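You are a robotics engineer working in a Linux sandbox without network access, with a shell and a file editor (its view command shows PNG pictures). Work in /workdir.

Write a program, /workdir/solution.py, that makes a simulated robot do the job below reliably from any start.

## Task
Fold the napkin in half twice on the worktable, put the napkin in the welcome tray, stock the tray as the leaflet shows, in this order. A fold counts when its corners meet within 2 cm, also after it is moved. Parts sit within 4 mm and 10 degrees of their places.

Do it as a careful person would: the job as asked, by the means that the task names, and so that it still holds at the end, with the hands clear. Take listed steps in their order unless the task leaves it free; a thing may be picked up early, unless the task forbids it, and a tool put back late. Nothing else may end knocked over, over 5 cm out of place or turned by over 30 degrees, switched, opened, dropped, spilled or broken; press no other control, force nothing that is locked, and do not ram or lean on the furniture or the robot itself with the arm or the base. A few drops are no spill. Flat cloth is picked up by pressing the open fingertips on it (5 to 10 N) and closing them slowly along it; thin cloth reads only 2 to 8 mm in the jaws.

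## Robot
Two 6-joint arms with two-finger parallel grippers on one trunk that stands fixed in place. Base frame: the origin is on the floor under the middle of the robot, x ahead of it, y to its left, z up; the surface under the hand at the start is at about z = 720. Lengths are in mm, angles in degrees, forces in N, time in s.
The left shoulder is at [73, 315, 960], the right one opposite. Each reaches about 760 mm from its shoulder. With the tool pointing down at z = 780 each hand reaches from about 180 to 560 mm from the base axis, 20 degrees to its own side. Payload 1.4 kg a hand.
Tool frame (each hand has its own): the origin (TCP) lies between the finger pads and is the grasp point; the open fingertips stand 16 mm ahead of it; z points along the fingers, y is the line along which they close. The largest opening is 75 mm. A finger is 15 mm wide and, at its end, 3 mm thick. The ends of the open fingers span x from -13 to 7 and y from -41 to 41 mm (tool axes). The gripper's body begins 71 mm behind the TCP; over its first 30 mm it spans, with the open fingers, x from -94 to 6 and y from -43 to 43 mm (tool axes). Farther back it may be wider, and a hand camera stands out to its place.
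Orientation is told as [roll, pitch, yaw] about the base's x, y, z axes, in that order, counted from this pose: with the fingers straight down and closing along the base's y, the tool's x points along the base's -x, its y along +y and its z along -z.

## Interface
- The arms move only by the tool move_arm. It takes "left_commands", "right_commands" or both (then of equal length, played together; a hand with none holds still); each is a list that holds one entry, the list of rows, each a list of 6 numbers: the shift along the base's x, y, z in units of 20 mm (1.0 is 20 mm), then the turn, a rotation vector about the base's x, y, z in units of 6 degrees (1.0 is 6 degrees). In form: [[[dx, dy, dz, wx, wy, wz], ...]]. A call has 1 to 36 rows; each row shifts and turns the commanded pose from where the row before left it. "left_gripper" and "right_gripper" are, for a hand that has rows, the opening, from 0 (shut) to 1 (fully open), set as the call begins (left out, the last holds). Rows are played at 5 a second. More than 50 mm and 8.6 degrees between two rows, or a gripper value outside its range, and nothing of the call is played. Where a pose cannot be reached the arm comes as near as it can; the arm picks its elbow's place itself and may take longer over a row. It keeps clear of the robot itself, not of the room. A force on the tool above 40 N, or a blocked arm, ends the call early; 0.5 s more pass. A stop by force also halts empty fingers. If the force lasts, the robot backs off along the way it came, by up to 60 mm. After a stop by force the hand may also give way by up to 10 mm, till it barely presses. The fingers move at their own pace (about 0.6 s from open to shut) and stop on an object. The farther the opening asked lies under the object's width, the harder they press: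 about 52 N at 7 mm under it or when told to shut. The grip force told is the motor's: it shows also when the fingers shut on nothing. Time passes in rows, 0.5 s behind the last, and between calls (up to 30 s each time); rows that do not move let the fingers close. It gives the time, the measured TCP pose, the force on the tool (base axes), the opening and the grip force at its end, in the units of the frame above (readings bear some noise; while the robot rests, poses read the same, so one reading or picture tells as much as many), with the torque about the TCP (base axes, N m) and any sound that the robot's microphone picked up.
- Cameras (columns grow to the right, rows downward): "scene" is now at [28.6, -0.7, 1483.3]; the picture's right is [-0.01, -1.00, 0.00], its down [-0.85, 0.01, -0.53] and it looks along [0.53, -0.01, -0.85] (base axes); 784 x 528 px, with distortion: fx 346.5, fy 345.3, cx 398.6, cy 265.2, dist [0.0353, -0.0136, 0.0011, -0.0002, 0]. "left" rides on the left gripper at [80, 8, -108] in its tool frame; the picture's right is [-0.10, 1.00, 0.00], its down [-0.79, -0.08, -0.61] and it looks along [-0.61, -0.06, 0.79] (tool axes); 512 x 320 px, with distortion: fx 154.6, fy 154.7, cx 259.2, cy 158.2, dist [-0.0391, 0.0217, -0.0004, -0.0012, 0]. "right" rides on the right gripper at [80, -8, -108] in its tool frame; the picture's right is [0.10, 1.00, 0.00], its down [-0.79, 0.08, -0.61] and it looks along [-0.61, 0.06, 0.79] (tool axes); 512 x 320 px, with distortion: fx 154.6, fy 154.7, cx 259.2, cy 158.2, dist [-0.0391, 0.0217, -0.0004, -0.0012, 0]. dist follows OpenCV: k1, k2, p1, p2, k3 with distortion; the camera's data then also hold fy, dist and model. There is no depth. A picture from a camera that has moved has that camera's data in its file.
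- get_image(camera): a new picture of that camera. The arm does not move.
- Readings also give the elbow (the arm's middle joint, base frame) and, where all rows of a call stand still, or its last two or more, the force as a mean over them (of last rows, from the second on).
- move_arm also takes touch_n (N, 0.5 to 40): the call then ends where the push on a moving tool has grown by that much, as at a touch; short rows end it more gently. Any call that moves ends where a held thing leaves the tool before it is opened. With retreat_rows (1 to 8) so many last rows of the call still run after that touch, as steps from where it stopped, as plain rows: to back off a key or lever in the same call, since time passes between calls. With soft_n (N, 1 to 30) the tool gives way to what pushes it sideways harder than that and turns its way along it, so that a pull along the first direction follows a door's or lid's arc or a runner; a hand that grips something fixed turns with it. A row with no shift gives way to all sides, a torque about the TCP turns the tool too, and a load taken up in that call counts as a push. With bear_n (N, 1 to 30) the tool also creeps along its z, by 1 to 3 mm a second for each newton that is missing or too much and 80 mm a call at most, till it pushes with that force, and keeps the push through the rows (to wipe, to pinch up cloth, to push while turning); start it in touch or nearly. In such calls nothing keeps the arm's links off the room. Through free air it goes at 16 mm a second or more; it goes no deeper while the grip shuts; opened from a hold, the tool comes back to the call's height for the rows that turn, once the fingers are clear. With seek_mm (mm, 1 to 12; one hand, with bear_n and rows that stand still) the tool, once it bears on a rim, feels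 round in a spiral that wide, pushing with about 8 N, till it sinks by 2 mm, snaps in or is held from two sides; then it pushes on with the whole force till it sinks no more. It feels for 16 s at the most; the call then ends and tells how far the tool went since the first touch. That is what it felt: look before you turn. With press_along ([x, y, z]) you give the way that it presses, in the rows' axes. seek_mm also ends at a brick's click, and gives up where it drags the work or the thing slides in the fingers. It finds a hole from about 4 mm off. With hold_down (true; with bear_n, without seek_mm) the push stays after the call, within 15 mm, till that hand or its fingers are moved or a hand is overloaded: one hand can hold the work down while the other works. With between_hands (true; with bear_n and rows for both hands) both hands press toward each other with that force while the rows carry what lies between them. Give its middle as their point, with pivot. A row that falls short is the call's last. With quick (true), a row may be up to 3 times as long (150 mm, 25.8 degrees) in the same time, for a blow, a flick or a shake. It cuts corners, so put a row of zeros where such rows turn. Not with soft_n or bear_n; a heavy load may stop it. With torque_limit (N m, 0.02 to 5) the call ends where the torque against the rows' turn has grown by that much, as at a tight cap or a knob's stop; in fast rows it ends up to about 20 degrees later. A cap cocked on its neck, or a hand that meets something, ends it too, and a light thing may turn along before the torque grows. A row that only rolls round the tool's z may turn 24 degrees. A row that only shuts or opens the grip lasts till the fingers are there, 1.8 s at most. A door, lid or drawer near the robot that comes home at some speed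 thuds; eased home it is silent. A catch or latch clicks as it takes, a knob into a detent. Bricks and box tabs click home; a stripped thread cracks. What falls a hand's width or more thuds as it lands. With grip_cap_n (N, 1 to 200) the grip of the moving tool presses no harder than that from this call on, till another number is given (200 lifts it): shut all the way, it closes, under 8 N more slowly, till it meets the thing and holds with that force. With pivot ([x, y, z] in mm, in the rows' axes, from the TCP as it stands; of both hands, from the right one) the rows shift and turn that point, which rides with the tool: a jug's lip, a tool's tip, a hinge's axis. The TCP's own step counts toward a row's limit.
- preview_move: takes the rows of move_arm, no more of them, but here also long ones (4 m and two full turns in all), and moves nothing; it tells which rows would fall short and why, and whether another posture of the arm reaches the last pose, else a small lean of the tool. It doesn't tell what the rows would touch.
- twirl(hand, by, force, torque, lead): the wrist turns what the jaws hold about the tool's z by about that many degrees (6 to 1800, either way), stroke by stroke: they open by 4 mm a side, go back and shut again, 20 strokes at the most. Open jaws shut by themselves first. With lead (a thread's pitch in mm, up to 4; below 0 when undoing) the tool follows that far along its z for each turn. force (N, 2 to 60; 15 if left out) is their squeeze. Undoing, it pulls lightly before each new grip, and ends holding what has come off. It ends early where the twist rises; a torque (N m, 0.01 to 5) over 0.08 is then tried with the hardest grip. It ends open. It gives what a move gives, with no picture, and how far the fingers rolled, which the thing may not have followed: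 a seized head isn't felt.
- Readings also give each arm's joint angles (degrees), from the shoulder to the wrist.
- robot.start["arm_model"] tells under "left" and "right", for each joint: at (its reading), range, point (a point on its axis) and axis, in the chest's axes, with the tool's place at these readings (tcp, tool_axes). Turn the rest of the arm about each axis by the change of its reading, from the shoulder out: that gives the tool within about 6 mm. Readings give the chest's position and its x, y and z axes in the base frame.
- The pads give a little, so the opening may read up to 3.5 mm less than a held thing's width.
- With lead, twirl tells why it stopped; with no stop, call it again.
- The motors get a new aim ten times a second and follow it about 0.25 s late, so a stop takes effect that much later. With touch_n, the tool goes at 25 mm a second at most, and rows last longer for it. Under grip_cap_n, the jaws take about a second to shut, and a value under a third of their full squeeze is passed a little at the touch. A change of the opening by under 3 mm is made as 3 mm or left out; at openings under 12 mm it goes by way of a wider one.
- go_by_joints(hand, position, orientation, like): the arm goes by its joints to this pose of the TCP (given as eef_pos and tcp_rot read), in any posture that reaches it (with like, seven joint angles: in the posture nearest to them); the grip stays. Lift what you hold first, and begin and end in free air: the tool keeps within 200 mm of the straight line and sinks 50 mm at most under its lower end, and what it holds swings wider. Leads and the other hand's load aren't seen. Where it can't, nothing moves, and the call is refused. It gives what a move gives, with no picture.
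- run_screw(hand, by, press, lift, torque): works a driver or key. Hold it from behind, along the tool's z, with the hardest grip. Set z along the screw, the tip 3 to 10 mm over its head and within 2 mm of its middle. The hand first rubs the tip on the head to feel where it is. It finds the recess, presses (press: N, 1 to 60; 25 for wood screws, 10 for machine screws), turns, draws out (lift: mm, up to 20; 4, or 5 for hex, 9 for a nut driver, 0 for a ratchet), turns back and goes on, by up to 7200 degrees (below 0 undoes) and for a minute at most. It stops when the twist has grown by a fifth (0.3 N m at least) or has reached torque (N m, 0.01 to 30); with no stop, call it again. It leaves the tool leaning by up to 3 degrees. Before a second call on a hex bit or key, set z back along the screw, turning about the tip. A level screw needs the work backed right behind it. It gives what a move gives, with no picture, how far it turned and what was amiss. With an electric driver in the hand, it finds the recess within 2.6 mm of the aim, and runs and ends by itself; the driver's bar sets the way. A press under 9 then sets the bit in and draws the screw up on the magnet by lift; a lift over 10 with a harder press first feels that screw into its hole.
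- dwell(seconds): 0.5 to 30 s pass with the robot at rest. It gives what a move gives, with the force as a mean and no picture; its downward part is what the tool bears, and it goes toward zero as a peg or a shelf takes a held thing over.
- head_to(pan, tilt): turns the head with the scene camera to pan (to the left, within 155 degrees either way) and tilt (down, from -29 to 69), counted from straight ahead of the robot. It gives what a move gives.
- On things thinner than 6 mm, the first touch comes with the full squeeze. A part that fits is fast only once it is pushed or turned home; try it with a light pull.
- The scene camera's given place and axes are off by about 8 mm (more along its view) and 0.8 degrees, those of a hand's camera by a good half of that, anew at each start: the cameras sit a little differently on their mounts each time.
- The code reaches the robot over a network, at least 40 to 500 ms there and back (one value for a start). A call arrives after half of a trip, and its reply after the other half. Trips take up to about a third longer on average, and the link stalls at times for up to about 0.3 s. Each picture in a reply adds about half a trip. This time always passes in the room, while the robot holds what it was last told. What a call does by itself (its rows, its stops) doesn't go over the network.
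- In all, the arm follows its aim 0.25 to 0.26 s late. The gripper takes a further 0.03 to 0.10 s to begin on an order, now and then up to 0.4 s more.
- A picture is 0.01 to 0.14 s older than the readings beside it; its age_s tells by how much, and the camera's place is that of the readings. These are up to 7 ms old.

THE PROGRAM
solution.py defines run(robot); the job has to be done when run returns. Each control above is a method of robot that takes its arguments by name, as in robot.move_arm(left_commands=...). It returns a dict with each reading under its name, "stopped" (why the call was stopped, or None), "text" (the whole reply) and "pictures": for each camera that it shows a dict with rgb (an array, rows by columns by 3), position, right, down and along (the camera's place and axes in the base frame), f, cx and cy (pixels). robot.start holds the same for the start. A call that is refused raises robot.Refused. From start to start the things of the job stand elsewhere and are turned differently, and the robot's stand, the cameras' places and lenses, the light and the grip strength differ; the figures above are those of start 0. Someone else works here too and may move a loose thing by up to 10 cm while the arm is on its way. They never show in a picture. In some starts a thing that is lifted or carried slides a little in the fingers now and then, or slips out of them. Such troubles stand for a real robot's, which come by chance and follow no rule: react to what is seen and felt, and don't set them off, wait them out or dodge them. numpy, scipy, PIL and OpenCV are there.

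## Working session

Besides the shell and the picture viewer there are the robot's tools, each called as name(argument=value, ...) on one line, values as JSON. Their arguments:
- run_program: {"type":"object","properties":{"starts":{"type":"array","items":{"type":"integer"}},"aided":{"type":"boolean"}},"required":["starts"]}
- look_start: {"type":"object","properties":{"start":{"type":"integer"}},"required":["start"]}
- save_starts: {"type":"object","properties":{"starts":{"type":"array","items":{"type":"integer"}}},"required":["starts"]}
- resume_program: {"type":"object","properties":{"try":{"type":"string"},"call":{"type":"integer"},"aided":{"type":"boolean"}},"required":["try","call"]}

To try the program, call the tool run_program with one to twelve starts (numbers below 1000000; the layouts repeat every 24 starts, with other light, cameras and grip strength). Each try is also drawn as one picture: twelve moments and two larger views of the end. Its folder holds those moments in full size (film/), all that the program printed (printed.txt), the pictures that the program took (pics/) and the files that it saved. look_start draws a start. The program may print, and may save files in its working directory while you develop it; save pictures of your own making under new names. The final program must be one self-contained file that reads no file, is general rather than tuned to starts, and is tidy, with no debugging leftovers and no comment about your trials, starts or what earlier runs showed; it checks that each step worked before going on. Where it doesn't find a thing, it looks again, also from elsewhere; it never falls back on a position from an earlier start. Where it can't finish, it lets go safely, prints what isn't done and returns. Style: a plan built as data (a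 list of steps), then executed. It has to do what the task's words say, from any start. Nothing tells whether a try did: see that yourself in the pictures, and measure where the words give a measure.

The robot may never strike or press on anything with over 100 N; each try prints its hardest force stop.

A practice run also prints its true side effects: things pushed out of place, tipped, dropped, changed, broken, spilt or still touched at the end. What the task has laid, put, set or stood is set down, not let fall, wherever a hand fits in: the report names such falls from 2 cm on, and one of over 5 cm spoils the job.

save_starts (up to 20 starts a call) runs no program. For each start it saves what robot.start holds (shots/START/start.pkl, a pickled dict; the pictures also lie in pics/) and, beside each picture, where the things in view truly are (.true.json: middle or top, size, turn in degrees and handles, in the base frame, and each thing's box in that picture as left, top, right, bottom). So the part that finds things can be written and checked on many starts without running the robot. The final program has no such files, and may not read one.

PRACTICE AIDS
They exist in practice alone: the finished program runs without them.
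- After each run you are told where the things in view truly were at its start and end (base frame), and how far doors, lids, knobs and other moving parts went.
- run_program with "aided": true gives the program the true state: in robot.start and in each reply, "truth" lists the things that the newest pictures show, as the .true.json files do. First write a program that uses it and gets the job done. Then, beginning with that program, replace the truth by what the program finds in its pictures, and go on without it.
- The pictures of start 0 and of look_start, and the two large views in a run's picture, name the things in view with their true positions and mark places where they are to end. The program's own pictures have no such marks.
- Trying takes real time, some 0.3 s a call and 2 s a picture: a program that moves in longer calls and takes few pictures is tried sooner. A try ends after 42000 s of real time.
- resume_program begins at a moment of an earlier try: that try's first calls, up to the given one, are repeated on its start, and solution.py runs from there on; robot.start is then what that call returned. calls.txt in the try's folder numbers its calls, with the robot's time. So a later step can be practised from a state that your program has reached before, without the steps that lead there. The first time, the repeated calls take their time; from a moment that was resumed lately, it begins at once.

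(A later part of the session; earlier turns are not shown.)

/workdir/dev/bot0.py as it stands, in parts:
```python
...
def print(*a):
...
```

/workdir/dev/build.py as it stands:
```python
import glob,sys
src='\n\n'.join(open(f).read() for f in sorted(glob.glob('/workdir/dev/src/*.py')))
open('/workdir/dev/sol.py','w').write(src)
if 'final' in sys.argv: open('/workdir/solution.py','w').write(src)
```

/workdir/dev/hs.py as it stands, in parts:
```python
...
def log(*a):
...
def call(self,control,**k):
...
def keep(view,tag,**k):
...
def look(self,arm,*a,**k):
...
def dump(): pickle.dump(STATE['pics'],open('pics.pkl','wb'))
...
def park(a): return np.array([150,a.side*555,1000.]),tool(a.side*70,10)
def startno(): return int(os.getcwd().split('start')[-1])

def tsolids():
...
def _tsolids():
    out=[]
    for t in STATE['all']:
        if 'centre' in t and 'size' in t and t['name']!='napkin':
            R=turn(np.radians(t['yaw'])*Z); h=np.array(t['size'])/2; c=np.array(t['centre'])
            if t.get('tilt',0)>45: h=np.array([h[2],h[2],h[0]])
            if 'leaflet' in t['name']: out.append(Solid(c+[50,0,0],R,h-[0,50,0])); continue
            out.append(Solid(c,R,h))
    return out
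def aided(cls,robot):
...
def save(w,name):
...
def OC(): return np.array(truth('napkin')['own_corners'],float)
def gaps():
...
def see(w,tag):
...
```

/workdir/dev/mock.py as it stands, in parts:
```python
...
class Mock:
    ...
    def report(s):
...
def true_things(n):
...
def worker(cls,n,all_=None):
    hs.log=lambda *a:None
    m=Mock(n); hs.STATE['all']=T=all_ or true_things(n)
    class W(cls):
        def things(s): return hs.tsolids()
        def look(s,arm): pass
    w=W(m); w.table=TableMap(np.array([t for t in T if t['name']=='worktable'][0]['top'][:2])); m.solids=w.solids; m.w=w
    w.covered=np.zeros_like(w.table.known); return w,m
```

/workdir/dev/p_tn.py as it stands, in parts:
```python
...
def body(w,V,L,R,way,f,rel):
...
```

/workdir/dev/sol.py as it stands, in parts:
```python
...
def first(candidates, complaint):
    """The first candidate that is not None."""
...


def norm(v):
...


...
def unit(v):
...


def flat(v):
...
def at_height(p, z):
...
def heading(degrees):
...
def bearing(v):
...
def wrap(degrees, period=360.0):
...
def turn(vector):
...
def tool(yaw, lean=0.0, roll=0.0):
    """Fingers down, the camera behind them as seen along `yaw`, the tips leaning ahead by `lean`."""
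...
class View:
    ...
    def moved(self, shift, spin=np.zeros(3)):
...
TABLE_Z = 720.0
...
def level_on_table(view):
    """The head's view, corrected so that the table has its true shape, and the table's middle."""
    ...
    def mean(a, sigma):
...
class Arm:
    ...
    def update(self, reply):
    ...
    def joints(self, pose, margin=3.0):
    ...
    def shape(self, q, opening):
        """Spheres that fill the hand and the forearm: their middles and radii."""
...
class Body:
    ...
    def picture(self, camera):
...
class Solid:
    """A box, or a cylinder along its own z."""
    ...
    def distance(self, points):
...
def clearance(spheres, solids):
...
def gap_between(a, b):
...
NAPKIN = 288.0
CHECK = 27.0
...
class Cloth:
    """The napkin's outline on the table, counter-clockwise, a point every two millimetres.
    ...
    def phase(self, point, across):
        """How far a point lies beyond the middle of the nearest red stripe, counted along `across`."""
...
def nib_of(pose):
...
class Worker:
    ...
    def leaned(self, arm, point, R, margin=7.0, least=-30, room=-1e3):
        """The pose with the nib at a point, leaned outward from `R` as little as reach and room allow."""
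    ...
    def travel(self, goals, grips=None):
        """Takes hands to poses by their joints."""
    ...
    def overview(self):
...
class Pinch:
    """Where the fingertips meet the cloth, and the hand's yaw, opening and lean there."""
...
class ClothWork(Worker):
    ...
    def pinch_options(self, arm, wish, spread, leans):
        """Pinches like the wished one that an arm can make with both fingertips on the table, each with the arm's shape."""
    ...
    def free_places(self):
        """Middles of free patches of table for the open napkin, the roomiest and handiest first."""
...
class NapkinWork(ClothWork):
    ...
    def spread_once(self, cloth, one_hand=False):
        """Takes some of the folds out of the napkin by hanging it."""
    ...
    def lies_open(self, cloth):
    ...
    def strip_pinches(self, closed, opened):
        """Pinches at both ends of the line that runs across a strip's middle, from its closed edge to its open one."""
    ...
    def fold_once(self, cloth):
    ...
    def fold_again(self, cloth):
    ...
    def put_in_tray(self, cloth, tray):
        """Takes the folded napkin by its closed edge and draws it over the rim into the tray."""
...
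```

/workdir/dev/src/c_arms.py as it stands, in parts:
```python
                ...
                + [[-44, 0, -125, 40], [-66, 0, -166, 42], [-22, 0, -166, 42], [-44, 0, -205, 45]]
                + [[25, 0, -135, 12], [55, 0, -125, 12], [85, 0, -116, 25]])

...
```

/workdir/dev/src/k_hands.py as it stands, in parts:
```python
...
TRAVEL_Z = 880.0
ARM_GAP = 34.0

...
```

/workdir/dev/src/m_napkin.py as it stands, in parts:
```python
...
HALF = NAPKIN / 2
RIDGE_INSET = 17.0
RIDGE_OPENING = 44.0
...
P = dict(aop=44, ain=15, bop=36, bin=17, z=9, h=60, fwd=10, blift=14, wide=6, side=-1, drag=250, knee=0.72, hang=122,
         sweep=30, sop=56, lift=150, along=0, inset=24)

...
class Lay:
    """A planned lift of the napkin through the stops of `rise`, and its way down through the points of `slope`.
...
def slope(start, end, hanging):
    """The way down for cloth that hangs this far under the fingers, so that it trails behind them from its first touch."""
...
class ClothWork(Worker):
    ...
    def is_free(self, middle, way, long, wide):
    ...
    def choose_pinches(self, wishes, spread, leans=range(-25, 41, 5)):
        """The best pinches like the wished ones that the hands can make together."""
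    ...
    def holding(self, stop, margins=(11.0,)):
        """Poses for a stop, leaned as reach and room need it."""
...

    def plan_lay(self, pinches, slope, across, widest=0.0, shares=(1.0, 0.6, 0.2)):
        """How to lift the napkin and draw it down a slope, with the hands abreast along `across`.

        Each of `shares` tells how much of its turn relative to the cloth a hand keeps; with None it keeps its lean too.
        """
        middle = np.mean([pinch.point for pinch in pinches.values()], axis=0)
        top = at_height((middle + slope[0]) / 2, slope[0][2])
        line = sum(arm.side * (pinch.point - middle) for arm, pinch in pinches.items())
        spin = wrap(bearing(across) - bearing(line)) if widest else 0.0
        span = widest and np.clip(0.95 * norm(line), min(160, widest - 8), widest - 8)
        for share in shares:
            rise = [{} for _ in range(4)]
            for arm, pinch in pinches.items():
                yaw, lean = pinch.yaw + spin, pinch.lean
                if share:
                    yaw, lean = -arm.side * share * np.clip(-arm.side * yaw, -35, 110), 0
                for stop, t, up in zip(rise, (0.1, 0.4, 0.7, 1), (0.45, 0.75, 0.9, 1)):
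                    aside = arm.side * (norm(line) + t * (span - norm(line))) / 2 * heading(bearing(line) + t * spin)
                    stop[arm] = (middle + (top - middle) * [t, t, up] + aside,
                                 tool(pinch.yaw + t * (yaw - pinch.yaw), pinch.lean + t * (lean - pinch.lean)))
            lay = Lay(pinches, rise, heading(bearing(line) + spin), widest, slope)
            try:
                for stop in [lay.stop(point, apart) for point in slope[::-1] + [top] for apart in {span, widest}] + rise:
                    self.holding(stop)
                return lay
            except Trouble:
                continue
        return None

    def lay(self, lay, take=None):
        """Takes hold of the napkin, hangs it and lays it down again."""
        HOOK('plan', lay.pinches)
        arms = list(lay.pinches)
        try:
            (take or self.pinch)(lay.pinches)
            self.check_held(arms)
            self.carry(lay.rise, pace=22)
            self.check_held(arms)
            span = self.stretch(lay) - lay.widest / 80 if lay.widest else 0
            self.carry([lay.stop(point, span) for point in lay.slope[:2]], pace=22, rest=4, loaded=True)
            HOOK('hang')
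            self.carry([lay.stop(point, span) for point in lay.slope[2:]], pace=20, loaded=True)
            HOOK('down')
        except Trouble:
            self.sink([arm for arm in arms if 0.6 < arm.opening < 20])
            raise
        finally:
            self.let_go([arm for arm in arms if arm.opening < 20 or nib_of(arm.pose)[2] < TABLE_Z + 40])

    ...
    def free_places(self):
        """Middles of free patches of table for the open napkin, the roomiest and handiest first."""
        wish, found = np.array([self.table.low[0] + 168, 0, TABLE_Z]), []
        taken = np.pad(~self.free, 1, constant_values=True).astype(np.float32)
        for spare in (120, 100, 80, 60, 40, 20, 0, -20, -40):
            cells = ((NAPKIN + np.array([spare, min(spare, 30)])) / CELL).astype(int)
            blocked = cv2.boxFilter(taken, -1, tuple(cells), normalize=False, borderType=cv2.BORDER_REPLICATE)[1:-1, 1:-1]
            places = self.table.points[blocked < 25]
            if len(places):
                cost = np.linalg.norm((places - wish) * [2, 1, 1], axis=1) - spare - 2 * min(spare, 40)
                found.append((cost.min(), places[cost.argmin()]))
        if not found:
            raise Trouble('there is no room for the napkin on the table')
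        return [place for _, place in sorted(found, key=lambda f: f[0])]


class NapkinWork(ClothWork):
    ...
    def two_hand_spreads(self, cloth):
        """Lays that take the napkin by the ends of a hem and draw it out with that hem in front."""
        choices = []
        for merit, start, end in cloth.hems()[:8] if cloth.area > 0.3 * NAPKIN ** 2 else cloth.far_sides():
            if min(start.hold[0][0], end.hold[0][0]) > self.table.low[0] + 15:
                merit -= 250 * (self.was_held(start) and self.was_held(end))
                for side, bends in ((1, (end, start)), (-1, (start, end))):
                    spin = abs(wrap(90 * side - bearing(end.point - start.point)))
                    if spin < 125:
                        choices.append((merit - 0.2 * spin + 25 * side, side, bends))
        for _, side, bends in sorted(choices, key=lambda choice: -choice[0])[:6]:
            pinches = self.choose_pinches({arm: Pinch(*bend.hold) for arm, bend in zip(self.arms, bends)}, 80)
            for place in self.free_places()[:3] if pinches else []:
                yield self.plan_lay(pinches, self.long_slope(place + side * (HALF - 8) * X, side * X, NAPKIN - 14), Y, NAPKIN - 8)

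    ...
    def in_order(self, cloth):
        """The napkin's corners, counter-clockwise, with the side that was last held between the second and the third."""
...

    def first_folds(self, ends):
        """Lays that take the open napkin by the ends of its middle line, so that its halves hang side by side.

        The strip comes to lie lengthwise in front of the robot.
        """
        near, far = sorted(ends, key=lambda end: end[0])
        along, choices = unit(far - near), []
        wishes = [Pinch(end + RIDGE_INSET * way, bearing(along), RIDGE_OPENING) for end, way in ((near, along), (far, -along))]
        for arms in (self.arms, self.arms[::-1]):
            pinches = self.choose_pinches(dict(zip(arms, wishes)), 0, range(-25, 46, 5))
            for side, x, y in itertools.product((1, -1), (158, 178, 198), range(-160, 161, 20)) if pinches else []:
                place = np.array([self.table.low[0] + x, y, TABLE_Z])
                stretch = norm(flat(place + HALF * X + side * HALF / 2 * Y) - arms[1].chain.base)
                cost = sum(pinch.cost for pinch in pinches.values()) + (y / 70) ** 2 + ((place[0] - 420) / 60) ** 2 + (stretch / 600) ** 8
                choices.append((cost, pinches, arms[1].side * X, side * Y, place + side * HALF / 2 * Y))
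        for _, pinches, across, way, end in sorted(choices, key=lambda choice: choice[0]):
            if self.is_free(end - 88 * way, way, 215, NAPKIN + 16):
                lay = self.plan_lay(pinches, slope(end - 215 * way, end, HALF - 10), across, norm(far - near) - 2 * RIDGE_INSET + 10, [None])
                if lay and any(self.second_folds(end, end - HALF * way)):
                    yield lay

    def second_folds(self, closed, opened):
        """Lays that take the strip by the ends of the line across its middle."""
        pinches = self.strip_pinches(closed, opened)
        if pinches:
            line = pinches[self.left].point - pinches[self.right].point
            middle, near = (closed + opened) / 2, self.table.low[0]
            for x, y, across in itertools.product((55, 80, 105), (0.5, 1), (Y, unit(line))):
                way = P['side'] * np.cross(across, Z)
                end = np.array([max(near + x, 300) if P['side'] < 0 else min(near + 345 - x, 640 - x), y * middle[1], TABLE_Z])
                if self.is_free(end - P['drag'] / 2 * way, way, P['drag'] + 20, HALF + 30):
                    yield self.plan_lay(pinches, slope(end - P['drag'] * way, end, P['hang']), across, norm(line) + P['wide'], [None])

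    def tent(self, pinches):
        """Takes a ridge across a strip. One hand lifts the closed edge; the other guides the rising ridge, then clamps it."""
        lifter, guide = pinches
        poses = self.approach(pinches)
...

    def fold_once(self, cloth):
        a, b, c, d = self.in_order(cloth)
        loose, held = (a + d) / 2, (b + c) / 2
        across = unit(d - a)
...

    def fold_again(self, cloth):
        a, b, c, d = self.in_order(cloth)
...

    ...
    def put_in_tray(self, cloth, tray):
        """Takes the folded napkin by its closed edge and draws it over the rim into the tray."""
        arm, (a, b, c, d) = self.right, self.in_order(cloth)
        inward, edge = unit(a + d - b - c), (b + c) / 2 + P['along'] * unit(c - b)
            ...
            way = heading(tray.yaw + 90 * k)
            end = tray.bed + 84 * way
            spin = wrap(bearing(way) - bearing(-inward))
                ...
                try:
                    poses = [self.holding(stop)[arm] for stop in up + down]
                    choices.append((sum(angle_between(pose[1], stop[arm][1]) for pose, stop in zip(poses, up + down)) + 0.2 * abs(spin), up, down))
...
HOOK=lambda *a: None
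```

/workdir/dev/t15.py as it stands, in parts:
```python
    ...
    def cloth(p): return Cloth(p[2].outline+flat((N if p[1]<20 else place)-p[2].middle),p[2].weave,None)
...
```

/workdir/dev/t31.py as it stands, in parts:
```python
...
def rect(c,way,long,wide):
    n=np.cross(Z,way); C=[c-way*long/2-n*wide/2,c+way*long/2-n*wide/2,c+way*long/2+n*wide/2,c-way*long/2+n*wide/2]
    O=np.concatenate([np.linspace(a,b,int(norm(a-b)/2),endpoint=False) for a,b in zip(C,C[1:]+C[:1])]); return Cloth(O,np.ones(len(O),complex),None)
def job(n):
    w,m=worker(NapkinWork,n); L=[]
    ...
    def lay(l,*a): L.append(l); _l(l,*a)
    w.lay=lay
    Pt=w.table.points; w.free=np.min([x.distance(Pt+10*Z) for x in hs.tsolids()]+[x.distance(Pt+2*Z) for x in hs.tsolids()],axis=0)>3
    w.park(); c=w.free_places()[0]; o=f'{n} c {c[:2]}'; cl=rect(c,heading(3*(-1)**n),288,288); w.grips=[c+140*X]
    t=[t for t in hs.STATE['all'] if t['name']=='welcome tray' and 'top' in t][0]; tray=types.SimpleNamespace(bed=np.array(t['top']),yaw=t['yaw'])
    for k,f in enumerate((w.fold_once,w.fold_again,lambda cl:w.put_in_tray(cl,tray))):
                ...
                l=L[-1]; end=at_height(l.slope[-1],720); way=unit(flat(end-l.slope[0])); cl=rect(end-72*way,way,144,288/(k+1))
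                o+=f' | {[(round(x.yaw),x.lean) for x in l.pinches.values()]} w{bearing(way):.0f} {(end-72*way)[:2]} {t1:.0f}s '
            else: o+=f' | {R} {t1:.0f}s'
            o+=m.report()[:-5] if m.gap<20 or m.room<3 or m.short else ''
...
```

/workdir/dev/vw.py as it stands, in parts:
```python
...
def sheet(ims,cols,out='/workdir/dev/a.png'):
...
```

```bash
cd /workdir/dev; cat > t32.py <<'E'
from t31 import *
for n,c in ((0,[428,46]),(14,[378,16]),(19,[478,-22])):
  w,m=worker(NapkinWork,n); c=at_height(c,720)
  for arms in (w.arms,w.arms[::-1]):
    O=[w.pinch_options(a,Pinch(c+s*127*X,0,44),0,range(-25,46,5)) for a,s in zip(arms,(-1,1))]
    G=[(round(gap_between(a[1],b[1])),a[0].yaw,a[0].lean,b[0].yaw,b[0].lean) for a in O[0] for b in O[1]]
    print(n,arms[0].name,[[(round(p.yaw),p.lean) for p,_ in o][:14] for o in O],sorted(G)[-2:])
E
python t32.py | sed 's/, / /g' | head -c 3000
```

```text
0 left [[(0 0) (0 -5) (0 5) (0 -10) (0 -15) (0 -20) (0 -25)] [(0 35) (0 40) (0 45)]] [(1 0.0 5 7.105427357601002e-15 40) (8 0.0 5 7.105427357601002e-15 35)]
0 right [[(0 0) (0 -5) (0 5) (0 -10) (0 -15) (0 -20) (0 -25)] [(0 20) (0 25) (0 30) (0 35) (0 40) (0 45)]] [(10 0.0 5 -7.105427357601002e-15 25) (12 0.0 5 -7.105427357601002e-15 20)]
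14 left [[(0 -15) (0 -20) (0 -25)] [(0 15) (0 20) (0 25) (0 30) (0 35) (0 40) (0 45)]] [(-9 -1.4210854715202004e-14 -15 -7.105427357601002e-15 15) (-9 -1.4210854715202004e-14 -15 -7.105427357601002e-15 20)]
14 right [[(0 -15) (0 -20) (0 -25)] [(0 10) (0 15) (0 20) (0 25) (0 30) (0 35) (0 40) (0 45)]] [(-9 0.0 -15 0.0 15) (-8 0.0 -15 0.0 20)]
19 left [[(0 0) (0 -5) (0 5) (0 -10) (0 10) (0 -15) (0 15) (0 20) (0 25) (0 30) (0 35) (0 40) (0 45)] [(0 35) (0 40) (0 45)]] [(82 -7.105427357601002e-15 45 3.552713678800501e-15 40) (86 -7.105427357601002e-15 45 3.552713678800501e-15 35)]
19 right [[(0 0) (0 -5) (0 5) (0 -10) (0 10) (0 -15) (0 15) (0 -20) (0 20) (0 25) (0 30) (0 35) (0 40) (0 45)] [(0 40) (0 45)]] [(78 0.0 45 -1.0658141036401503e-14 45) (81 0.0 45 -1.0658141036401503e-14 40)]
```

```bash
cd /workdir/dev; cat > t32.py <<'E'
from t31 import *
w,m=worker(NapkinWork,14); w.things=lambda:[]
for sk in (0,15,30,45):
  o=f'{sk}: '
  for x in (370,420,470):
    for y in (-120,-60,0,60,120):
        u=heading(90-sk); c=np.array([x,y,720.]); p=w.strip_pinches(c-72*u,c+72*u); o+=('%d/%d '%tuple(q.lean for q in p.values()) if p else '--/-- ')
    o+='| '
  print(o)
E
python t32.py | head -c 3000
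```

```text
0: 36/39 36/39 39/36 39/36 36/39 | 36/39 36/39 39/36 39/36 39/36 | 36/39 36/39 39/36 36/39 39/36 | 
15: 36/39 36/39 39/36 36/39 36/39 | 39/36 39/36 36/39 39/36 36/39 | 39/36 39/36 36/39 39/36 36/39 | 
30: 39/36 39/36 36/39 36/39 42/30 | 36/39 39/36 39/36 36/39 --/-- | --/-- --/-- 36/39 36/39 --/-- | 
45: 36/39 39/36 42/33 --/-- --/-- | --/-- 42/33 --/-- --/-- --/-- | --/-- --/-- --/-- --/-- --/-- | 
```

```bash
cd /workdir/dev; python - <<'E'
p='src/m_napkin.py'; s=open(p).read()
a=s.index("    def plan_lay(self, pinches"); b=s.index("    def lay(self, lay")
s=s[:a]+'''    def plan_lay(self, pinches, slope, across, widest=0.0, follow=None):
        """How to lift the napkin and draw it down a slope, with the hands abreast along `across`.

        The hands turn by the share `follow` of the cloth's turn; without it they turn as suits their reach.
        """
        middle = np.mean([pinch.point for pinch in pinches.values()], axis=0)
        top = at_height((middle + slope[0]) / 2, slope[0][2])
        line = sum(arm.side * (pinch.point - middle) for arm, pinch in pinches.items())
        spin = wrap(bearing(across) - bearing(line)) if widest else 0.0
        span = widest and np.clip(0.95 * norm(line), min(160, widest - 8), widest - 8)
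        for share in (follow,) if follow else (1.0, 0.6, 0.2):
            rise = [{} for _ in range(4)]
            for arm, pinch in pinches.items():
                yaw, lean = pinch.yaw + share * spin, pinch.lean
                if not follow:
                    yaw, lean = -arm.side * share * np.clip(-arm.side * (pinch.yaw + spin), -35, 110), 0
                for stop, t, up in zip(rise, (0.1, 0.4, 0.7, 1), (0.45, 0.75, 0.9, 1)):
                    aside = arm.side * (norm(line) + t * (span - norm(line))) / 2 * heading(bearing(line) + t * spin)
                    stop[arm] = (middle + (top - middle) * [t, t, up] + aside,
                                 tool(pinch.yaw + t * (yaw - pinch.yaw), pinch.lean + t * (lean - pinch.lean)))
            lay = Lay(pinches, rise, heading(bearing(line) + spin), widest, slope)
            try:
                for stop in [lay.stop(point, apart) for point in slope[::-1] + [top] for apart in {span, widest}] + rise:
                    self.holding(stop)
                return lay
            except Trouble:
                continue
        return None

'''+s[b:]
a=s.index("    def first_folds(self, ends):"); b=s.index("    def second_folds(")
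s=s[:a]+'''    def first_folds(self, left, right):
        """Lays that take the open napkin by the ends of its middle line, so that its halves hang side by side.

        The strip comes to lie lengthwise in front of the robot.
        """
        along, choices = unit(right - left), []
        pinches = self.choose_pinches({self.left: Pinch(left + RIDGE_INSET * along, bearing(along), RIDGE_OPENING),
                                       self.right: Pinch(right - RIDGE_INSET * along, bearing(along), RIDGE_OPENING)}, 0)
        for spin, side, x, y in itertools.product((-90, -75, -60, 60, 75, 90), (1, -1), range(160, 250, 20), range(-160, 161, 20)):
            across, place = heading(90 + spin), np.array([self.table.low[0] + x, y, TABLE_Z])
            way = side * np.cross(across, Z)
            for follow in (0.9, 0.7, 0.5) if x > HALF * (abs(across[0]) + abs(across[1]) / 2) + 8 else ():
                cost = (y / 100) ** 2 + ((place[0] - 420) / 80) ** 2 + (across[1] / 0.6) ** 2 + ((1 - follow) * spin / 22) ** 2
                choices.append((cost, across, way, place + HALF / 2 * way, follow))
        for _, across, way, end, follow in sorted(choices, key=lambda choice: choice[0]) if pinches else []:
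            if self.is_free(end - 88 * way, way, 215, NAPKIN + 16):
                lay = self.plan_lay(pinches, slope(end - 215 * way, end, HALF - 10), across, norm(right - left) - 2 * RIDGE_INSET + 10, follow)
                if lay and any(self.second_folds(end, end - HALF * way)):
                    HOOK('note', (bearing(across), follow))
                    yield lay

'''+s[b:]
a=s.index("        loose, held = (a + d) / 2"); b=s.index("    def fold_again")
s=s[:a]+'''        ends = [a + HALF * unit(b - a), d + HALF * unit(c - d)]
        across = unit(b - a + c - d)
        phases = [cloth.phase(end, across) for end in ends]
        border = np.sign(np.sin(2 * np.pi * np.array(phases) / CHECK).sum()) * CHECK / 4
        HOOK('note', ('snap', [round(wrap(border - phase, CHECK), 1) for phase in phases]))
        if P['snap']:
            ends = [end + wrap(border - phase, CHECK) * across for end, phase in zip(ends, phases)]
        self.lay(first(self.first_folds(*sorted(ends, key=lambda end: -end[1])), 'there is no room to fold the napkin'))

'''+s[b:]
s=s.replace("norm(line) + P['wide'], [None])","norm(line) + P['wide'], 1.0)")
open(p,'w').write(s)
p='t31.py'; s=open(p).read()
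s=s.replace("    w.lay=lay\n","    w.lay=lay; N=[]; sol.HOOK=lambda t,a=None: t=='note' and N.append(a)\n").replace("return Cloth(O,np.ones(len(O),complex),None)","return Cloth(O,np.ones(len(O),complex),None,O,np.ones(len(O)))")
s=s.replace("w{bearing(way):.0f}","w{bearing(way):.0f} f{N[-1][1]}")
open(p,'w').write(s)
E
python build.py; time timeout 550 python t31.py $(seq 0 23) | sed 's/TROUBLE the tray is out of reach/T/' | cut -c1-150
```

```text
0 c [428.  46.] | [(-87 5) (93 5)] w120 f0.7 [440.   0.] 5s  | [(-60 42) (120 30)] w180 f0.7 [387.  -0.] 0s  T 0s
1 c [428. -58.] | [(-93 5) (87 5)] w-60 f0.7 [440. -60.] 7s  | [(120 39) (-60 33)] w-150 f0.7 [377. -24.] 1s  T 0s
2 c [478.  76.] | [(-87 5) (93 5)] w-120 f0.7 [490.  40.] 4s  | [(60 39) (-120 36)] w180 f0.7 [437.  20.] 0s  T 0s
3 c [428.   0.] | [(-93 5) (87 5)] w-120 f0.7 [440.  -0.] 5s  | [(60 39) (-120 36)] w180 f0.7 [387.   0.] 1s  T 0s
4 c [478. -52.] | [(-87 5) (93 5)] w120 f0.7 [490. -40.] 4s  | [(-60 39) (120 36)] w180 f0.7 [437. -40.] 0s  T 0s
5 c [428.  34.] | [(-93 5) (87 5)] w-120 f0.7 [440.  -0.] 5s  | [(60 36) (-120 39)] w180 f0.7 [387.   0.] 1s  T 0s
6 c [578.  72.] TROUBLE there is no room to fold the napkin 0s
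7 c [ 478. -176.] | [(-93 20) (87 0)] w120 f0.5 [490. -60.] 5s  | [(-60 39) (120 36)] w180 f0.5 [462. -60.] 1s gap 36  room -4 (left cam vs 10@[472. 1
8 c [ 428. -112.] | [(-87 5) (93 5)] w105 f0.7 [ 440. -120.] 11s  | [(-75 36) (105 39)] w180 f0.7 [ 387. -120.] 1s  T 0s
9 c [564. -98.] TROUBLE there is no room to fold the napkin 0s
10 c [478. -16.] | [(-87 5) (93 5)] w120 f0.7 [490. -20.] 4s  | [(-60 39) (120 36)] w-150 f0.7 [427.  26.] 0s gap 43  room -3 (left cam vs 6@[380. 210
11 c [502.  -2.] TROUBLE there is no room to fold the napkin 9s
12 c [478. 124.] TROUBLE there is no room to fold the napkin 11s
13 c [428.  40.] TROUBLE there is no room to fold the napkin 14s
14 c [378.  16.] | [(-87 5) (93 5)] w120 f0.7 [410.   0.] 11s  | [(-60 36) (120 39)] w180 f0.7 [372.   0.] 1s  T 0s
15 c [478. -44.] | [(-93 5) (87 5)] w105 f0.5 [490.   0.] 10s  | [(-75 36) (105 39)] w-165 f0.5 [435.  19.] 0s  T 0s
16 c [378.   0.] | [(-87 5) (93 5)] w120 f0.7 [410.   0.] 12s  | [(-60 36) (120 39)] w180 f0.7 [372.   0.] 1s  T 0s
17 c [484. 112.] | [(-93 5) (87 5)] w-120 f0.5 [440.  80.] 8s  | [(60 36) (-120 36)] w180 f0.5 [437.  40.] 1s  T 0s
18 c [428.  42.] | [(-87 5) (93 5)] w120 f0.7 [440.   0.] 5s  | [(-60 42) (120 30)] w-150 f0.7 [377.  36.] 0s  T 0s
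19 c [478. -22.] | [(-93 5) (87 5)] w-105 f0.5 [490. -40.] 8s  | [(75 30) (-105 42)] w165 f0.5 [485. -39.] 1s  T 0s
20 c [464. -60.] | [(-87 5) (93 5)] w120 f0.7 [490. -60.] 2s  | [(-60 39) (120 33)] w180 f0.7 [437. -60.] 1s  T 0s
21 c [420.  92.] | [(-93 5) (87 5)] w-120 f0.7 [440.  60.] 4s  | [(60 33) (-120 39)] w180 f0.7 [387.  30.] 0s  T 0s
22 c [478. -12.] | [(-87 5) (93 5)] w120 f0.7 [490. -20.] 4s  | [(-60 39) (120 36)] w-150 f0.7 [427.  26.] 0s  T 0s
23 c [428. -12.] | [(-93 5) (87 5)] w-120 f0.7 [440.  -0.] 6s  | [(60 39) (-120 36)] w150 f0.7 [377. -36.] 0s  T 0s
real	1m38.874s
user	3m8.371s
sys	0m1.899s
```

```bash
cd /workdir/dev; cat > t33.py <<'E'
from mock import *
from vw import sheet
ims=[]
for n in range(24):
    hs.STATE['all']=T=true_things(n); tb=[t for t in T if t['name']=='worktable'][0]['top']; im=np.full((150,300,3),255,np.uint8); f=lambda p:(int(150-p[1]/4),int(200-p[0]/4))
    cv2.rectangle(im,f((tb[0]-400,tb[1]+615)),f((tb[0]+400,tb[1]-615)),(235,215,170),-1)
    for t in T:
        if 'size' not in t or t['name']=='worktable': continue
        c=np.array(t.get('centre') or t['top']); h=np.array(t['size'])[:2]/2
        if t.get('tilt',0)>45: h=np.array([t['size'][2],t['size'][2]])/2*.7 if 'flask' not in t['name'] else np.array([20,20])
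        R=turn(np.radians(t['yaw'])*Z); Q=np.array([f(c+R@[a*h[0],b*h[1],0]) for a,b in((1,1),(1,-1),(-1,-1),(-1,1))])
        cv2.polylines(im,[Q],True,(200,0,0) if t.get('tilt',0)>45 else (0,0,0),1)
    cv2.rectangle(im,f((tb[0]-400+20,144)),f((tb[0]-400+308,-144)),(0,0,255),1); cv2.putText(im,str(n),(2,14),0,.5,(0,90,0),2); cv2.circle(im,f((220,300)),2,(0,0,255)); cv2.circle(im,f((220,-300)),2,(0,0,255)); ims.append(im)
sheet(ims,4)
E
python t33.py
```

```text
(no output)
```

View /workdir/dev/a.png

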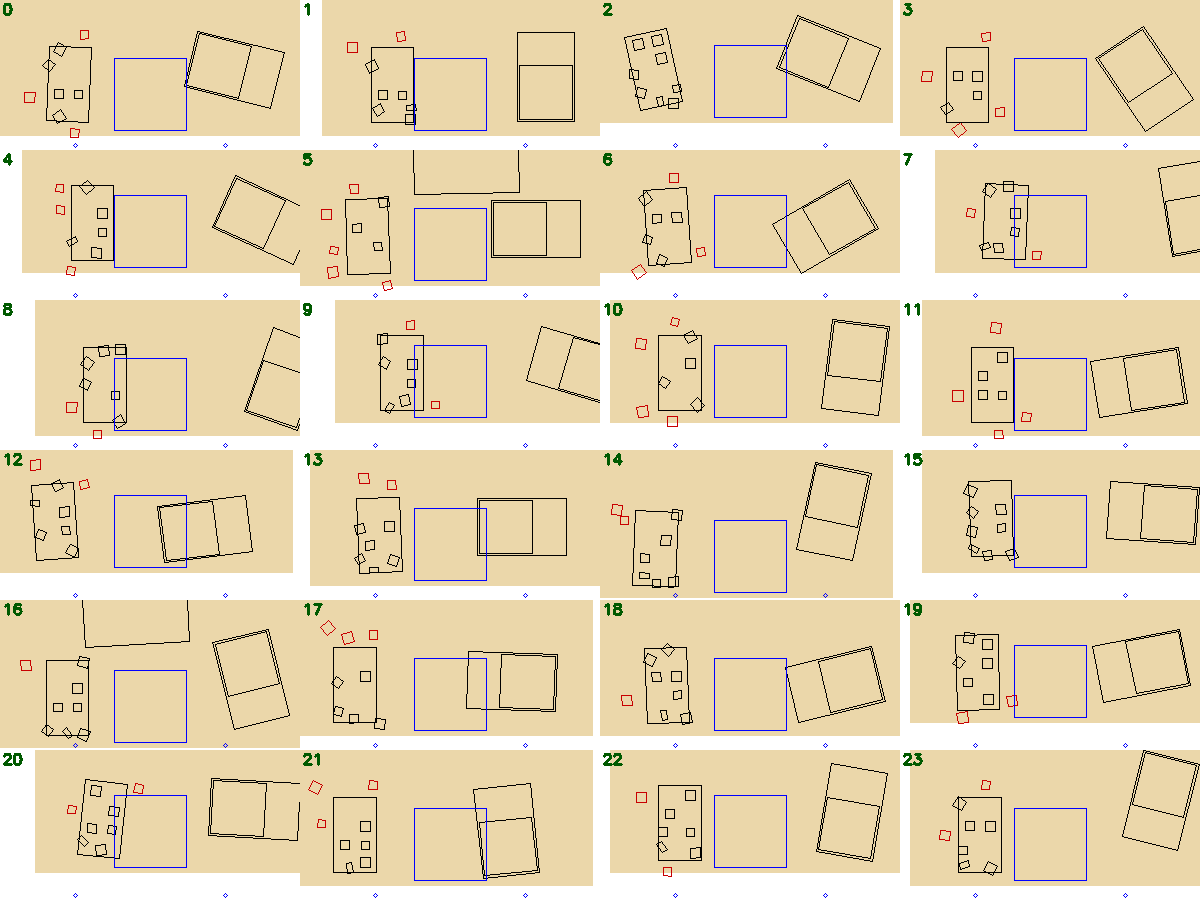

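```bash
cd /workdir/dev; cat > src/e_tray.py <<'E'
# ---------------------------------------------------------------- the tray

TRAY_HALF = np.array([114.0, 178.0])
RIM = 8.0
RIM_Z = 748.0
BED_Z = 726.0
BED_LONG = 214.0


@dataclass
class Tray:
    """The welcome tray. In its own axes x runs along the rack's rows and y points to the rack."""
    centre: np.ndarray
    yaw: float

    @property
    def axes(self):
        return turn(np.radians(self.yaw) * Z)

    def at(self, x, y, z):
        return at_height(self.centre + self.axes @ [x, y, 0], z)

    @property
    def bed(self):
        return self.at(0, RIM + BED_LONG / 2 - TRAY_HALF[1], BED_Z)

    def solids(self):
        w, h = TRAY_HALF
        boxes = [(-w, RIM - w, -h, h), (w - RIM, w, -h, h), (-w, w, -h, RIM - h), (-w, w, RIM + BED_LONG - h, h)]
        return [Solid(self.at((a + b) / 2, (c + d) / 2, (TABLE_Z + RIM_Z) / 2), self.axes, np.array([b - a, d - c, RIM_Z - TABLE_Z]) / 2)
                for a, b, c, d in boxes]
E
python - <<'E'
p='hs.py'; s=open(p).read()
s=s.replace("            if 'leaflet' in t['name']:","            if t['name']=='welcome tray': out+=Tray(c,t['yaw']).solids(); continue\n            if 'leaflet' in t['name']:")
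s=s.replace("            if t.get('tilt',0)>45: h=np.array([h[2],h[2],h[0]])","            if t.get('tilt',0)>45: h=np.array([h[2],h[2],h[0]]) if 'flask' not in t['name'] else np.array([45,45,20])")
s+='''
def ttray():
    t=[t for t in STATE['all'] if t['name']=='welcome tray' and 'centre' in t][0]; return Tray(np.array(t['centre']),t['yaw'])
'''
open(p,'w').write(s)
p='t31.py'; s=open(p).read()
s=s.replace("tray=types.SimpleNamespace(bed=np.array(t['top']),yaw=t['yaw'])","tray=hs.ttray(); assert norm(tray.bed-t['top'])<2"); 
s=s.replace("Pt=w.table.points; w.free=np.min([x.distance(Pt+10*Z) for x in hs.tsolids()]+[x.distance(Pt+2*Z) for x in hs.tsolids()],axis=0)>3","free(w)")
s=s.replace("def job(n):","def free(w):\n    Pt=w.table.points; t=hs.ttray(); S=hs.tsolids()+[Solid(t.centre,t.axes,np.r_[TRAY_HALF,20])]; w.free=np.min([x.distance(Pt+z*Z) for x in S for z in (2,10)],axis=0)>3\ndef job(n):")
open(p,'w').write(s)
E
python build.py; cat > t32.py <<'E'
from t31 import *
from collections import Counter
for n in (12,13,11,6):
  w,m=worker(NapkinWork,n); free(w); C=Counter(); c=w.free_places()[0]
  def wrapf(name):
    f=getattr(w,name)
    def g(*a):
        r=f(*a); C[name+(' 1' if name!='plan_lay' or a[3]>200 else ' 2'),bool(r)]+=1; return r
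    setattr(w,name,g)
  for k in ('plan_lay','is_free','strip_pinches'): wrapf(k)
  l=next(w.first_folds(c+144*Y,c-144*Y),None); print(n,c,bool(l),dict(C))
E
python t32.py | head -c 2000
```

```text
12 [478. 124. 720.] False {('is_free 1', False): 2337, ('is_free 1', True): 351, ('plan_lay 1', False): 326, ('plan_lay 1', True): 7, ('strip_pinches 1', True): 3, ('plan_lay 2', False): 18, ('strip_pinches 1', False): 4}
13 [428.  40. 720.] True {('is_free 1', True): 316, ('plan_lay 1', False): 252, ('is_free 1', False): 1760, ('plan_lay 1', True): 14, ('strip_pinches 1', False): 9, ('strip_pinches 1', True): 5, ('plan_lay 2', False): 49, ('plan_lay 2', True): 1}
11 [502.  -2. 720.] False {('is_free 1', False): 2514, ('is_free 1', True): 138, ('plan_lay 1', False): 119, ('plan_lay 1', True): 19, ('strip_pinches 1', False): 19}
6 [578.  72. 720.] False {}
```

```bash
cd /workdir/dev; python - <<'E'
p='src/c_arms.py'; s=open(p).read()
s=s.replace("[85, 0, -116, 25]]","[86, 0, -116, 21]]"); open(p,'w').write(s)
p='src/k_hands.py'; s=open(p).read()
s=s.replace("ARM_GAP = 34.0","ARM_GAP = 36.0"); open(p,'w').write(s)
p='src/m_napkin.py'; s=open(p).read()
a=s.index("            middle, near = (closed + opened) / 2"); b=s.index("    def tent(")
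s=s[:a]+'''            near, y = self.table.low[0], (closed + opened)[1] / 2
            for side, x, aside, across in itertools.product((P['side'], -P['side']), (55, 85, 115), (0, 30, -30), (Y, unit(line))):
                way = side * np.cross(across, Z)
                end = np.array([max(near + x, 245 + x) if side < 0 else min(near + 355 - x, 640 - x), y + aside, TABLE_Z])
                drag = min(P['drag'], near + 325 - end[0]) if side < 0 else P['drag']
                if drag > 190 and self.is_free(end - 95 * way, way, 210, HALF + 30):
                    yield self.plan_lay(pinches, slope(end - drag * way, end, P['hang']), across, norm(line) + P['wide'], 1.0)

'''+s[b:]
a=s.index("        arm, (a, b, c, d) = self.right"); b=s.index("        choices = []\n        for k in range(4):")
s=s[:a]+'''        arm, corners = self.right, self.in_order(cloth)
        if norm(corners[2] - self.grips[0]) < norm(corners[1] - self.grips[0]):
            corners = corners[::-1]
        side, centre, end, _ = corners
        for along, inward in [(unit(end - centre), unit(side - centre)), (unit(side - centre), unit(end - centre))][::P['edge']]:
            inward = unit(inward - (inward @ along) * along)
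            wish = Pinch(centre + P['along'] * along + (P['sweep'] - P['sop'] / 2) * inward, bearing(along), P['sop'])
            pinches = self.choose_pinches({arm: wish}, 0, range(-25, 36, 5))
            if pinches:
                break
        pinch = first([pinches], 'the folded napkin is out of reach')[arm]
        HOOK('note', ('edge', 2 if along @ unit(end - centre) > 0.9 else 1))
'''+s[b:]
s=s.replace("along=0,","along=72, edge=1,")
s=s.replace("cost = np.linalg.norm((places - wish) * [2, 1, 1], axis=1) - spare - 2 * min(spare, 40)","cost = np.linalg.norm((places - wish) * [3, 1, 1], axis=1) - spare - min(spare, 40)")
s=s.replace("""                    poses = [self.holding(stop)[arm] for stop in up + down]""","""                    poses = [self.holding(stop, (7.0,))[arm] for stop in up + down]""")
s=s.replace("end = tray.bed + 84 * way","end = tray.bed + 76 * way")
open(p,'w').write(s)
p='t31.py'; s=open(p).read()
s=s.replace("w.grips=[c+140*X]","w.grips=[c+140*X]").replace("else: o+=f' | {R} {t1:.0f}s'","else: o+=f' | {N[-1]} {R} {t1:.0f}s'").replace("{[(round(x.yaw),x.lean) for x in l.pinches.values()]} ","")
open(p,'w').write(s)
E
python build.py; time timeout 550 python t31.py $(seq 0 23) | cut -c1-170
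```

```text
0 c [428.  46.] | w120 f0.7 [440.   0.] 5s  | w180 f0.7 [387.  -0.] 0s  | ('edge' 2) [-104.   -1.    5.] 0s
1 c [428. -58.] | w-60 f0.7 [440. -60.] 7s  | w-150 f0.7 [377. -24.] 1s  | ('edge' 2) [90. -0.  0.] 0s
2 c [478.  76.] | w-120 f0.7 [490.  40.] 3s  | w180 f0.7 [437.  40.] 0s  | ('edge' 2) [-24.  17.  11.] 0s
3 c [428.   0.] | w-120 f0.7 [440.  -0.] 5s  | w150 f0.7 [377. -36.] 0s  | ('edge' 2) [-56.   6.   8.] 0s
4 c [478. -52.] | w120 f0.7 [490. -20.] 3s  | w180 f0.7 [437. -50.] 1s  | ('edge' 2) [-114.   -2.   10.] 0s
5 c [428.  34.] | w-120 f0.7 [440.  -0.] 5s  | w180 f0.7 [387.   0.] 0s  | ('edge' 2) [ 0. -0.  0.] 0s
6 c [478.  30.] TROUBLE there is no room to fold the napkin 0s
7 c [ 478. -176.] | w120 f0.5 [490. -60.] 5s  | w180 f0.5 [437. -90.] 0s  | ('edge' 2) [-84.  15.  21.] 0s
8 c [ 428. -112.] | w120 f0.7 [460. -80.] 7s  | w-150 f0.7 [377. -44.] 1s gap 38  room -3 (left cam vs 9@[313. 124. 753.] nib [418. -20. 693.] in ['fold_again' 'lay' 'ten
9 c [ 478. -128.] | w120 f0.7 [490. -60.] 2s  | w180 f0.7 [437. -90.] 1s  | ('edge' 2) [-107.    5.   24.] 0s
10 c [478. -16.] | w120 f0.7 [490. -20.] 5s  | w-150 f0.7 [427.  16.] 1s gap 43  room 0 (left cam vs 9@[380. 210. 753.] nib [448.  37. 695.] in ['lay' 'tent' 'press' 'mov
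11 c [502.  -2.] | w-75 f0.5 [440. -40.] 4s  | w180 f0.5 [387. -40.] 0s gap 36  room 2 (left cam vs 13@[420. 190. 757.] nib [392.  18. 765.] in ['fold_again' 'lay' 'carry
12 c [478. 124.] | w-90 f0.5 [470.  80.] 7s  | w180 f0.5 [497.  80.] 1s  TROUBLE the right hand cannot reach [433.  69. 700.] 0s
13 c [428.  40.] | w-105 f0.5 [500.  20.] 9s  | w180 f0.5 [387. -10.] 1s  | ('edge' 2) [ 0. -0.  0.] 0s
14 c [378.  16.] | w120 f0.7 [410.   0.] 12s  | w180 f0.7 [372.   0.] 1s  | ('edge' 2) [-101.   -3.   25.] 0s
15 c [478. -44.] | w105 f0.5 [490.   0.] 10s  | w180 f0.5 [437.  -0.] 0s  | ('edge' 2) [-95.   5.  19.] 0s
16 c [378.   0.] | w120 f0.7 [410.   0.] 13s  | w180 f0.7 [372.   0.] 0s  | ('edge' 2) [-77.   5.  14.] 0s
17 c [428.  92.] | w-120 f0.7 [440. 100.] 5s  | w180 f0.7 [387. 130.] 0s  | ('edge' 2) [-2. -0.  0.] 0s
18 c [428.  42.] | w120 f0.7 [440.   0.] 4s  | w180 f0.7 [387.  -0.] 0s  | ('edge' 2) [-76.  -0.   0.] 0s
19 c [478. -22.] | w-105 f0.5 [490. -40.] 9s  | w180 f0.5 [437. -10.] 1s  | ('edge' 2) [-80.   8.  19.] 0s
20 c [466. -62.] | w120 f0.7 [490. -60.] 2s  | w180 f0.7 [437. -60.] 0s  | ('edge' 2) [-93.   1.  15.] 0s
21 c [428.  94.] | w-120 f0.7 [440.  60.] 4s  | w180 f0.7 [387.  60.] 0s  | ('edge' 2) [ 6. -0.  0.] 0s
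22 c [478. -12.] | w120 f0.7 [490. -20.] 4s  | w-150 f0.7 [427.  16.] 0s  | ('edge' 2) [-10.  -0.   0.] 0s
23 c [428. -12.] | w-120 f0.7 [440.  -0.] 6s  | w150 f0.7 [377. -36.] 0s  | ('edge' 2) [-104.    1.   45.] 0s
real	1m34.136s
user	3m0.819s
sys	0m2.004s
```

```bash
cd /workdir/dev
cat > p_lab.py <<'E'
import sys; sys.path.insert(0,'/workdir/dev')
from hs import *
import random
def survey(w):
    A=w.left; rng=random.Random(startno()); w.park(w.right)
    parts=[t for t in STATE['all'] if 'centre' in t and any(k in t['name'] for k in('flask','jar','cup','bell','heart'))]
    def view(arm,c,yaw,back,tag,z0):
        for z in range(z0,900,15):
            try:
                pose=w.leaned(arm,at_height(c-back*heading(yaw),z),tool(yaw),6.0,room=10.0)
                if clearance(arm.shape(arm.joints(pose),75),w.solids())>18: break
            except Trouble: pose=None
        if pose is None: return
        try: w.travel({arm:pose},{arm:75}); w.look(arm); STATE['pics'][-1]['about']=tag
        except Trouble as e: log('survey',e)
    for t in sorted(parts,key=lambda t:t['centre'][1]):
        c=np.array(t['centre']); out=bearing(c-A.chain.base); view(A,c,out+rng.uniform(-60,60),rng.uniform(0,40),t['name'],800)
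    w.park(A); T=ttray(); A=w.right
    for x,y in((-55,120),(55,120),(0,0)):
        c=T.at(x,y,748); view(A,c,bearing(c-A.chain.base)+rng.uniform(-30,30),rng.uniform(0,50),'tray',790)
    w.park(); w.overview(); STATE['pics'][-1]['about']='survey'
    for pan,tilt in((30,52),(-35,52)):
        w.body.call('head_to',pan=pan,tilt=tilt); keep(w.body.picture('scene'),'pan',about='survey')
    w.body.call('head_to',pan=0,tilt=58); head,mid=level_on_table(w.body.picture('scene')); w.head=head.moved(flat((w.table.low+w.table.high)/2-mid)); dump()
def hk(w):
    def hook(tag,a=None):
        if tag=='plan': STATE['pics'][-1]['poses']=[p.pose for p in a.values()]; log('PLAN',[(p.point.round(),round(p.yaw),p.lean) for p in a.values()]); STATE['P']=a; return
        if tag=='note': log('NOTE',a); return
        if tag in('pressed','shut'): log('  ',tag,*[f'{x.name[0]} open {x.opening} off {nib_of(x.pose)-p.point} F {x.force}' for x,p in STATE['P'].items()]); return
        if w.stage and tag in('hang',): w.overview(); STATE['pics'][-1].update(tag='hang',stage=w.stage); log('HANG',w.stage,gaps(),OC()[:,2]-720)
        if w.stage and tag=='down': keep(w.body.picture('right'),'hdown',stage=w.stage)
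        if tag=='tent': keep(w.body.picture(list(STATE['P'])[1].name),'htent',stage=w.stage)
    sol.HOOK=hook
def look_at(w,tag):
    c=see(w,tag); STATE['pics'][-1].update(stage=w.stage,what=tag); return c
def from_tray(w):
    A=w.right; oc=OC(); c=oc[oc[:,2].argmax()]; T=ttray(); p=at_height(c+28*unit(flat(T.bed-c)),726)
    for k in range(5):
        P=w.choose_pinches({A:Pinch(p,bearing(p-A.chain.base),40)},80)
        if P: break
        p=p+12*unit(flat(T.bed-p))
    way=heading(100); place=w.free_places()[0]; end=place+120*way; start=end-250*way
    w.lay(first([w.plan_lay(P,[start+380*Z,start+330*Z,(start+end)/2+160*Z,end+5*Z],Y)],'no way from tray'))
def cycle(w,rng):
    P.update(snap=rng.choice([0,1]),blift=rng.choice([0,14]),side=rng.choice([-1,-1,1]),edge=rng.choice([1,-1]),along=rng.choice([72,30]),shift=rng.choice([12,24]),wide=rng.choice([0,10]))
    log('CYCLE',{k:P[k] for k in('snap','blift','side','edge','along','shift','wide')}); w.stage=0; best=0; stale=0
    for i in range(9):
        c=look_at(w,'spread')
        if len(w.grips)==2 and w.lies_open(c): break
        stale=0 if c.area>best+2500 else stale+1; best=max(best,c.area); one=stale==3 or (i==0 and 0.22<c.area/NAPKIN**2<0.35)
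        if one: best=0
        try: w.spread_once(c,one)
        except Trouble as e: log('TROUBLE',e,[a.opening for a in w.arms])
    else: return
    w.stage=1; w.fold_once(c); c=look_at(w,'fold1')
    if sorted(gaps())[1]>24: return
    save(w,f'half{STATE["n"]}'); w.stage=2; w.fold_again(c); c=look_at(w,'fold2')
    if max(gaps())>45: return
    save(w,f'quarter{STATE["n"]}'); w.stage=3; w.put_in_tray(c,ttray()); w.park(); w.overview(); STATE['pics'][-1].update(stage=3,what='tray')
    log('SEE tray',gaps(),(OC()-ttray().bed)@ttray().axes); w.stage=0
    if time.time()-STATE['t0']<LIMIT: from_tray(w)
LIMIT=2400
@guarded
def run(robot):
    w=aided(NapkinWork,robot); survey(w); hk(w); rng=random.Random(startno())
    while time.time()-STATE['t0']<LIMIT:
        try: cycle(w,rng)
        except Trouble as e: log('TROUBLE',e,traceback.format_exc().split('\n')[-6:-3])
        dump()
E
cp p_lab.py ../solution.py; cat > t34.py <<'E'
from t31 import *
import p_lab as L
L.log=print; L.keep=lambda *a,**k:None; L.dump=lambda:None; L.startno=lambda:3
for n in (0,1,22):
    w,m=worker(NapkinWork,n); free(w); w.overview=lambda:None; hs.STATE['pics']=[{}]; w.body.picture=lambda c:None
    try: L.survey(w)
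    except AttributeError as e: pass
    print(m.report()[:200])
    L.OC=lambda:np.array([hs.ttray().bed+[60,60,0]]); L.from_tray(w); print(m.report()[:200])
E
python t34.py 2>&1 | tail -12 | cut -c1-250
```

```text
gap 448  room 18  j3 33 short 0 t 63
gap 348  room 24  j3 24 short 0 t 95
gap 446  room 18  j3 29 short 0 t 66
gap 398  room 21  j3 48 short 0 t 96
gap 179  room 23  j3 24 short 0 t 66
gap 401  room 24  j3 31 short 0 t 97
```

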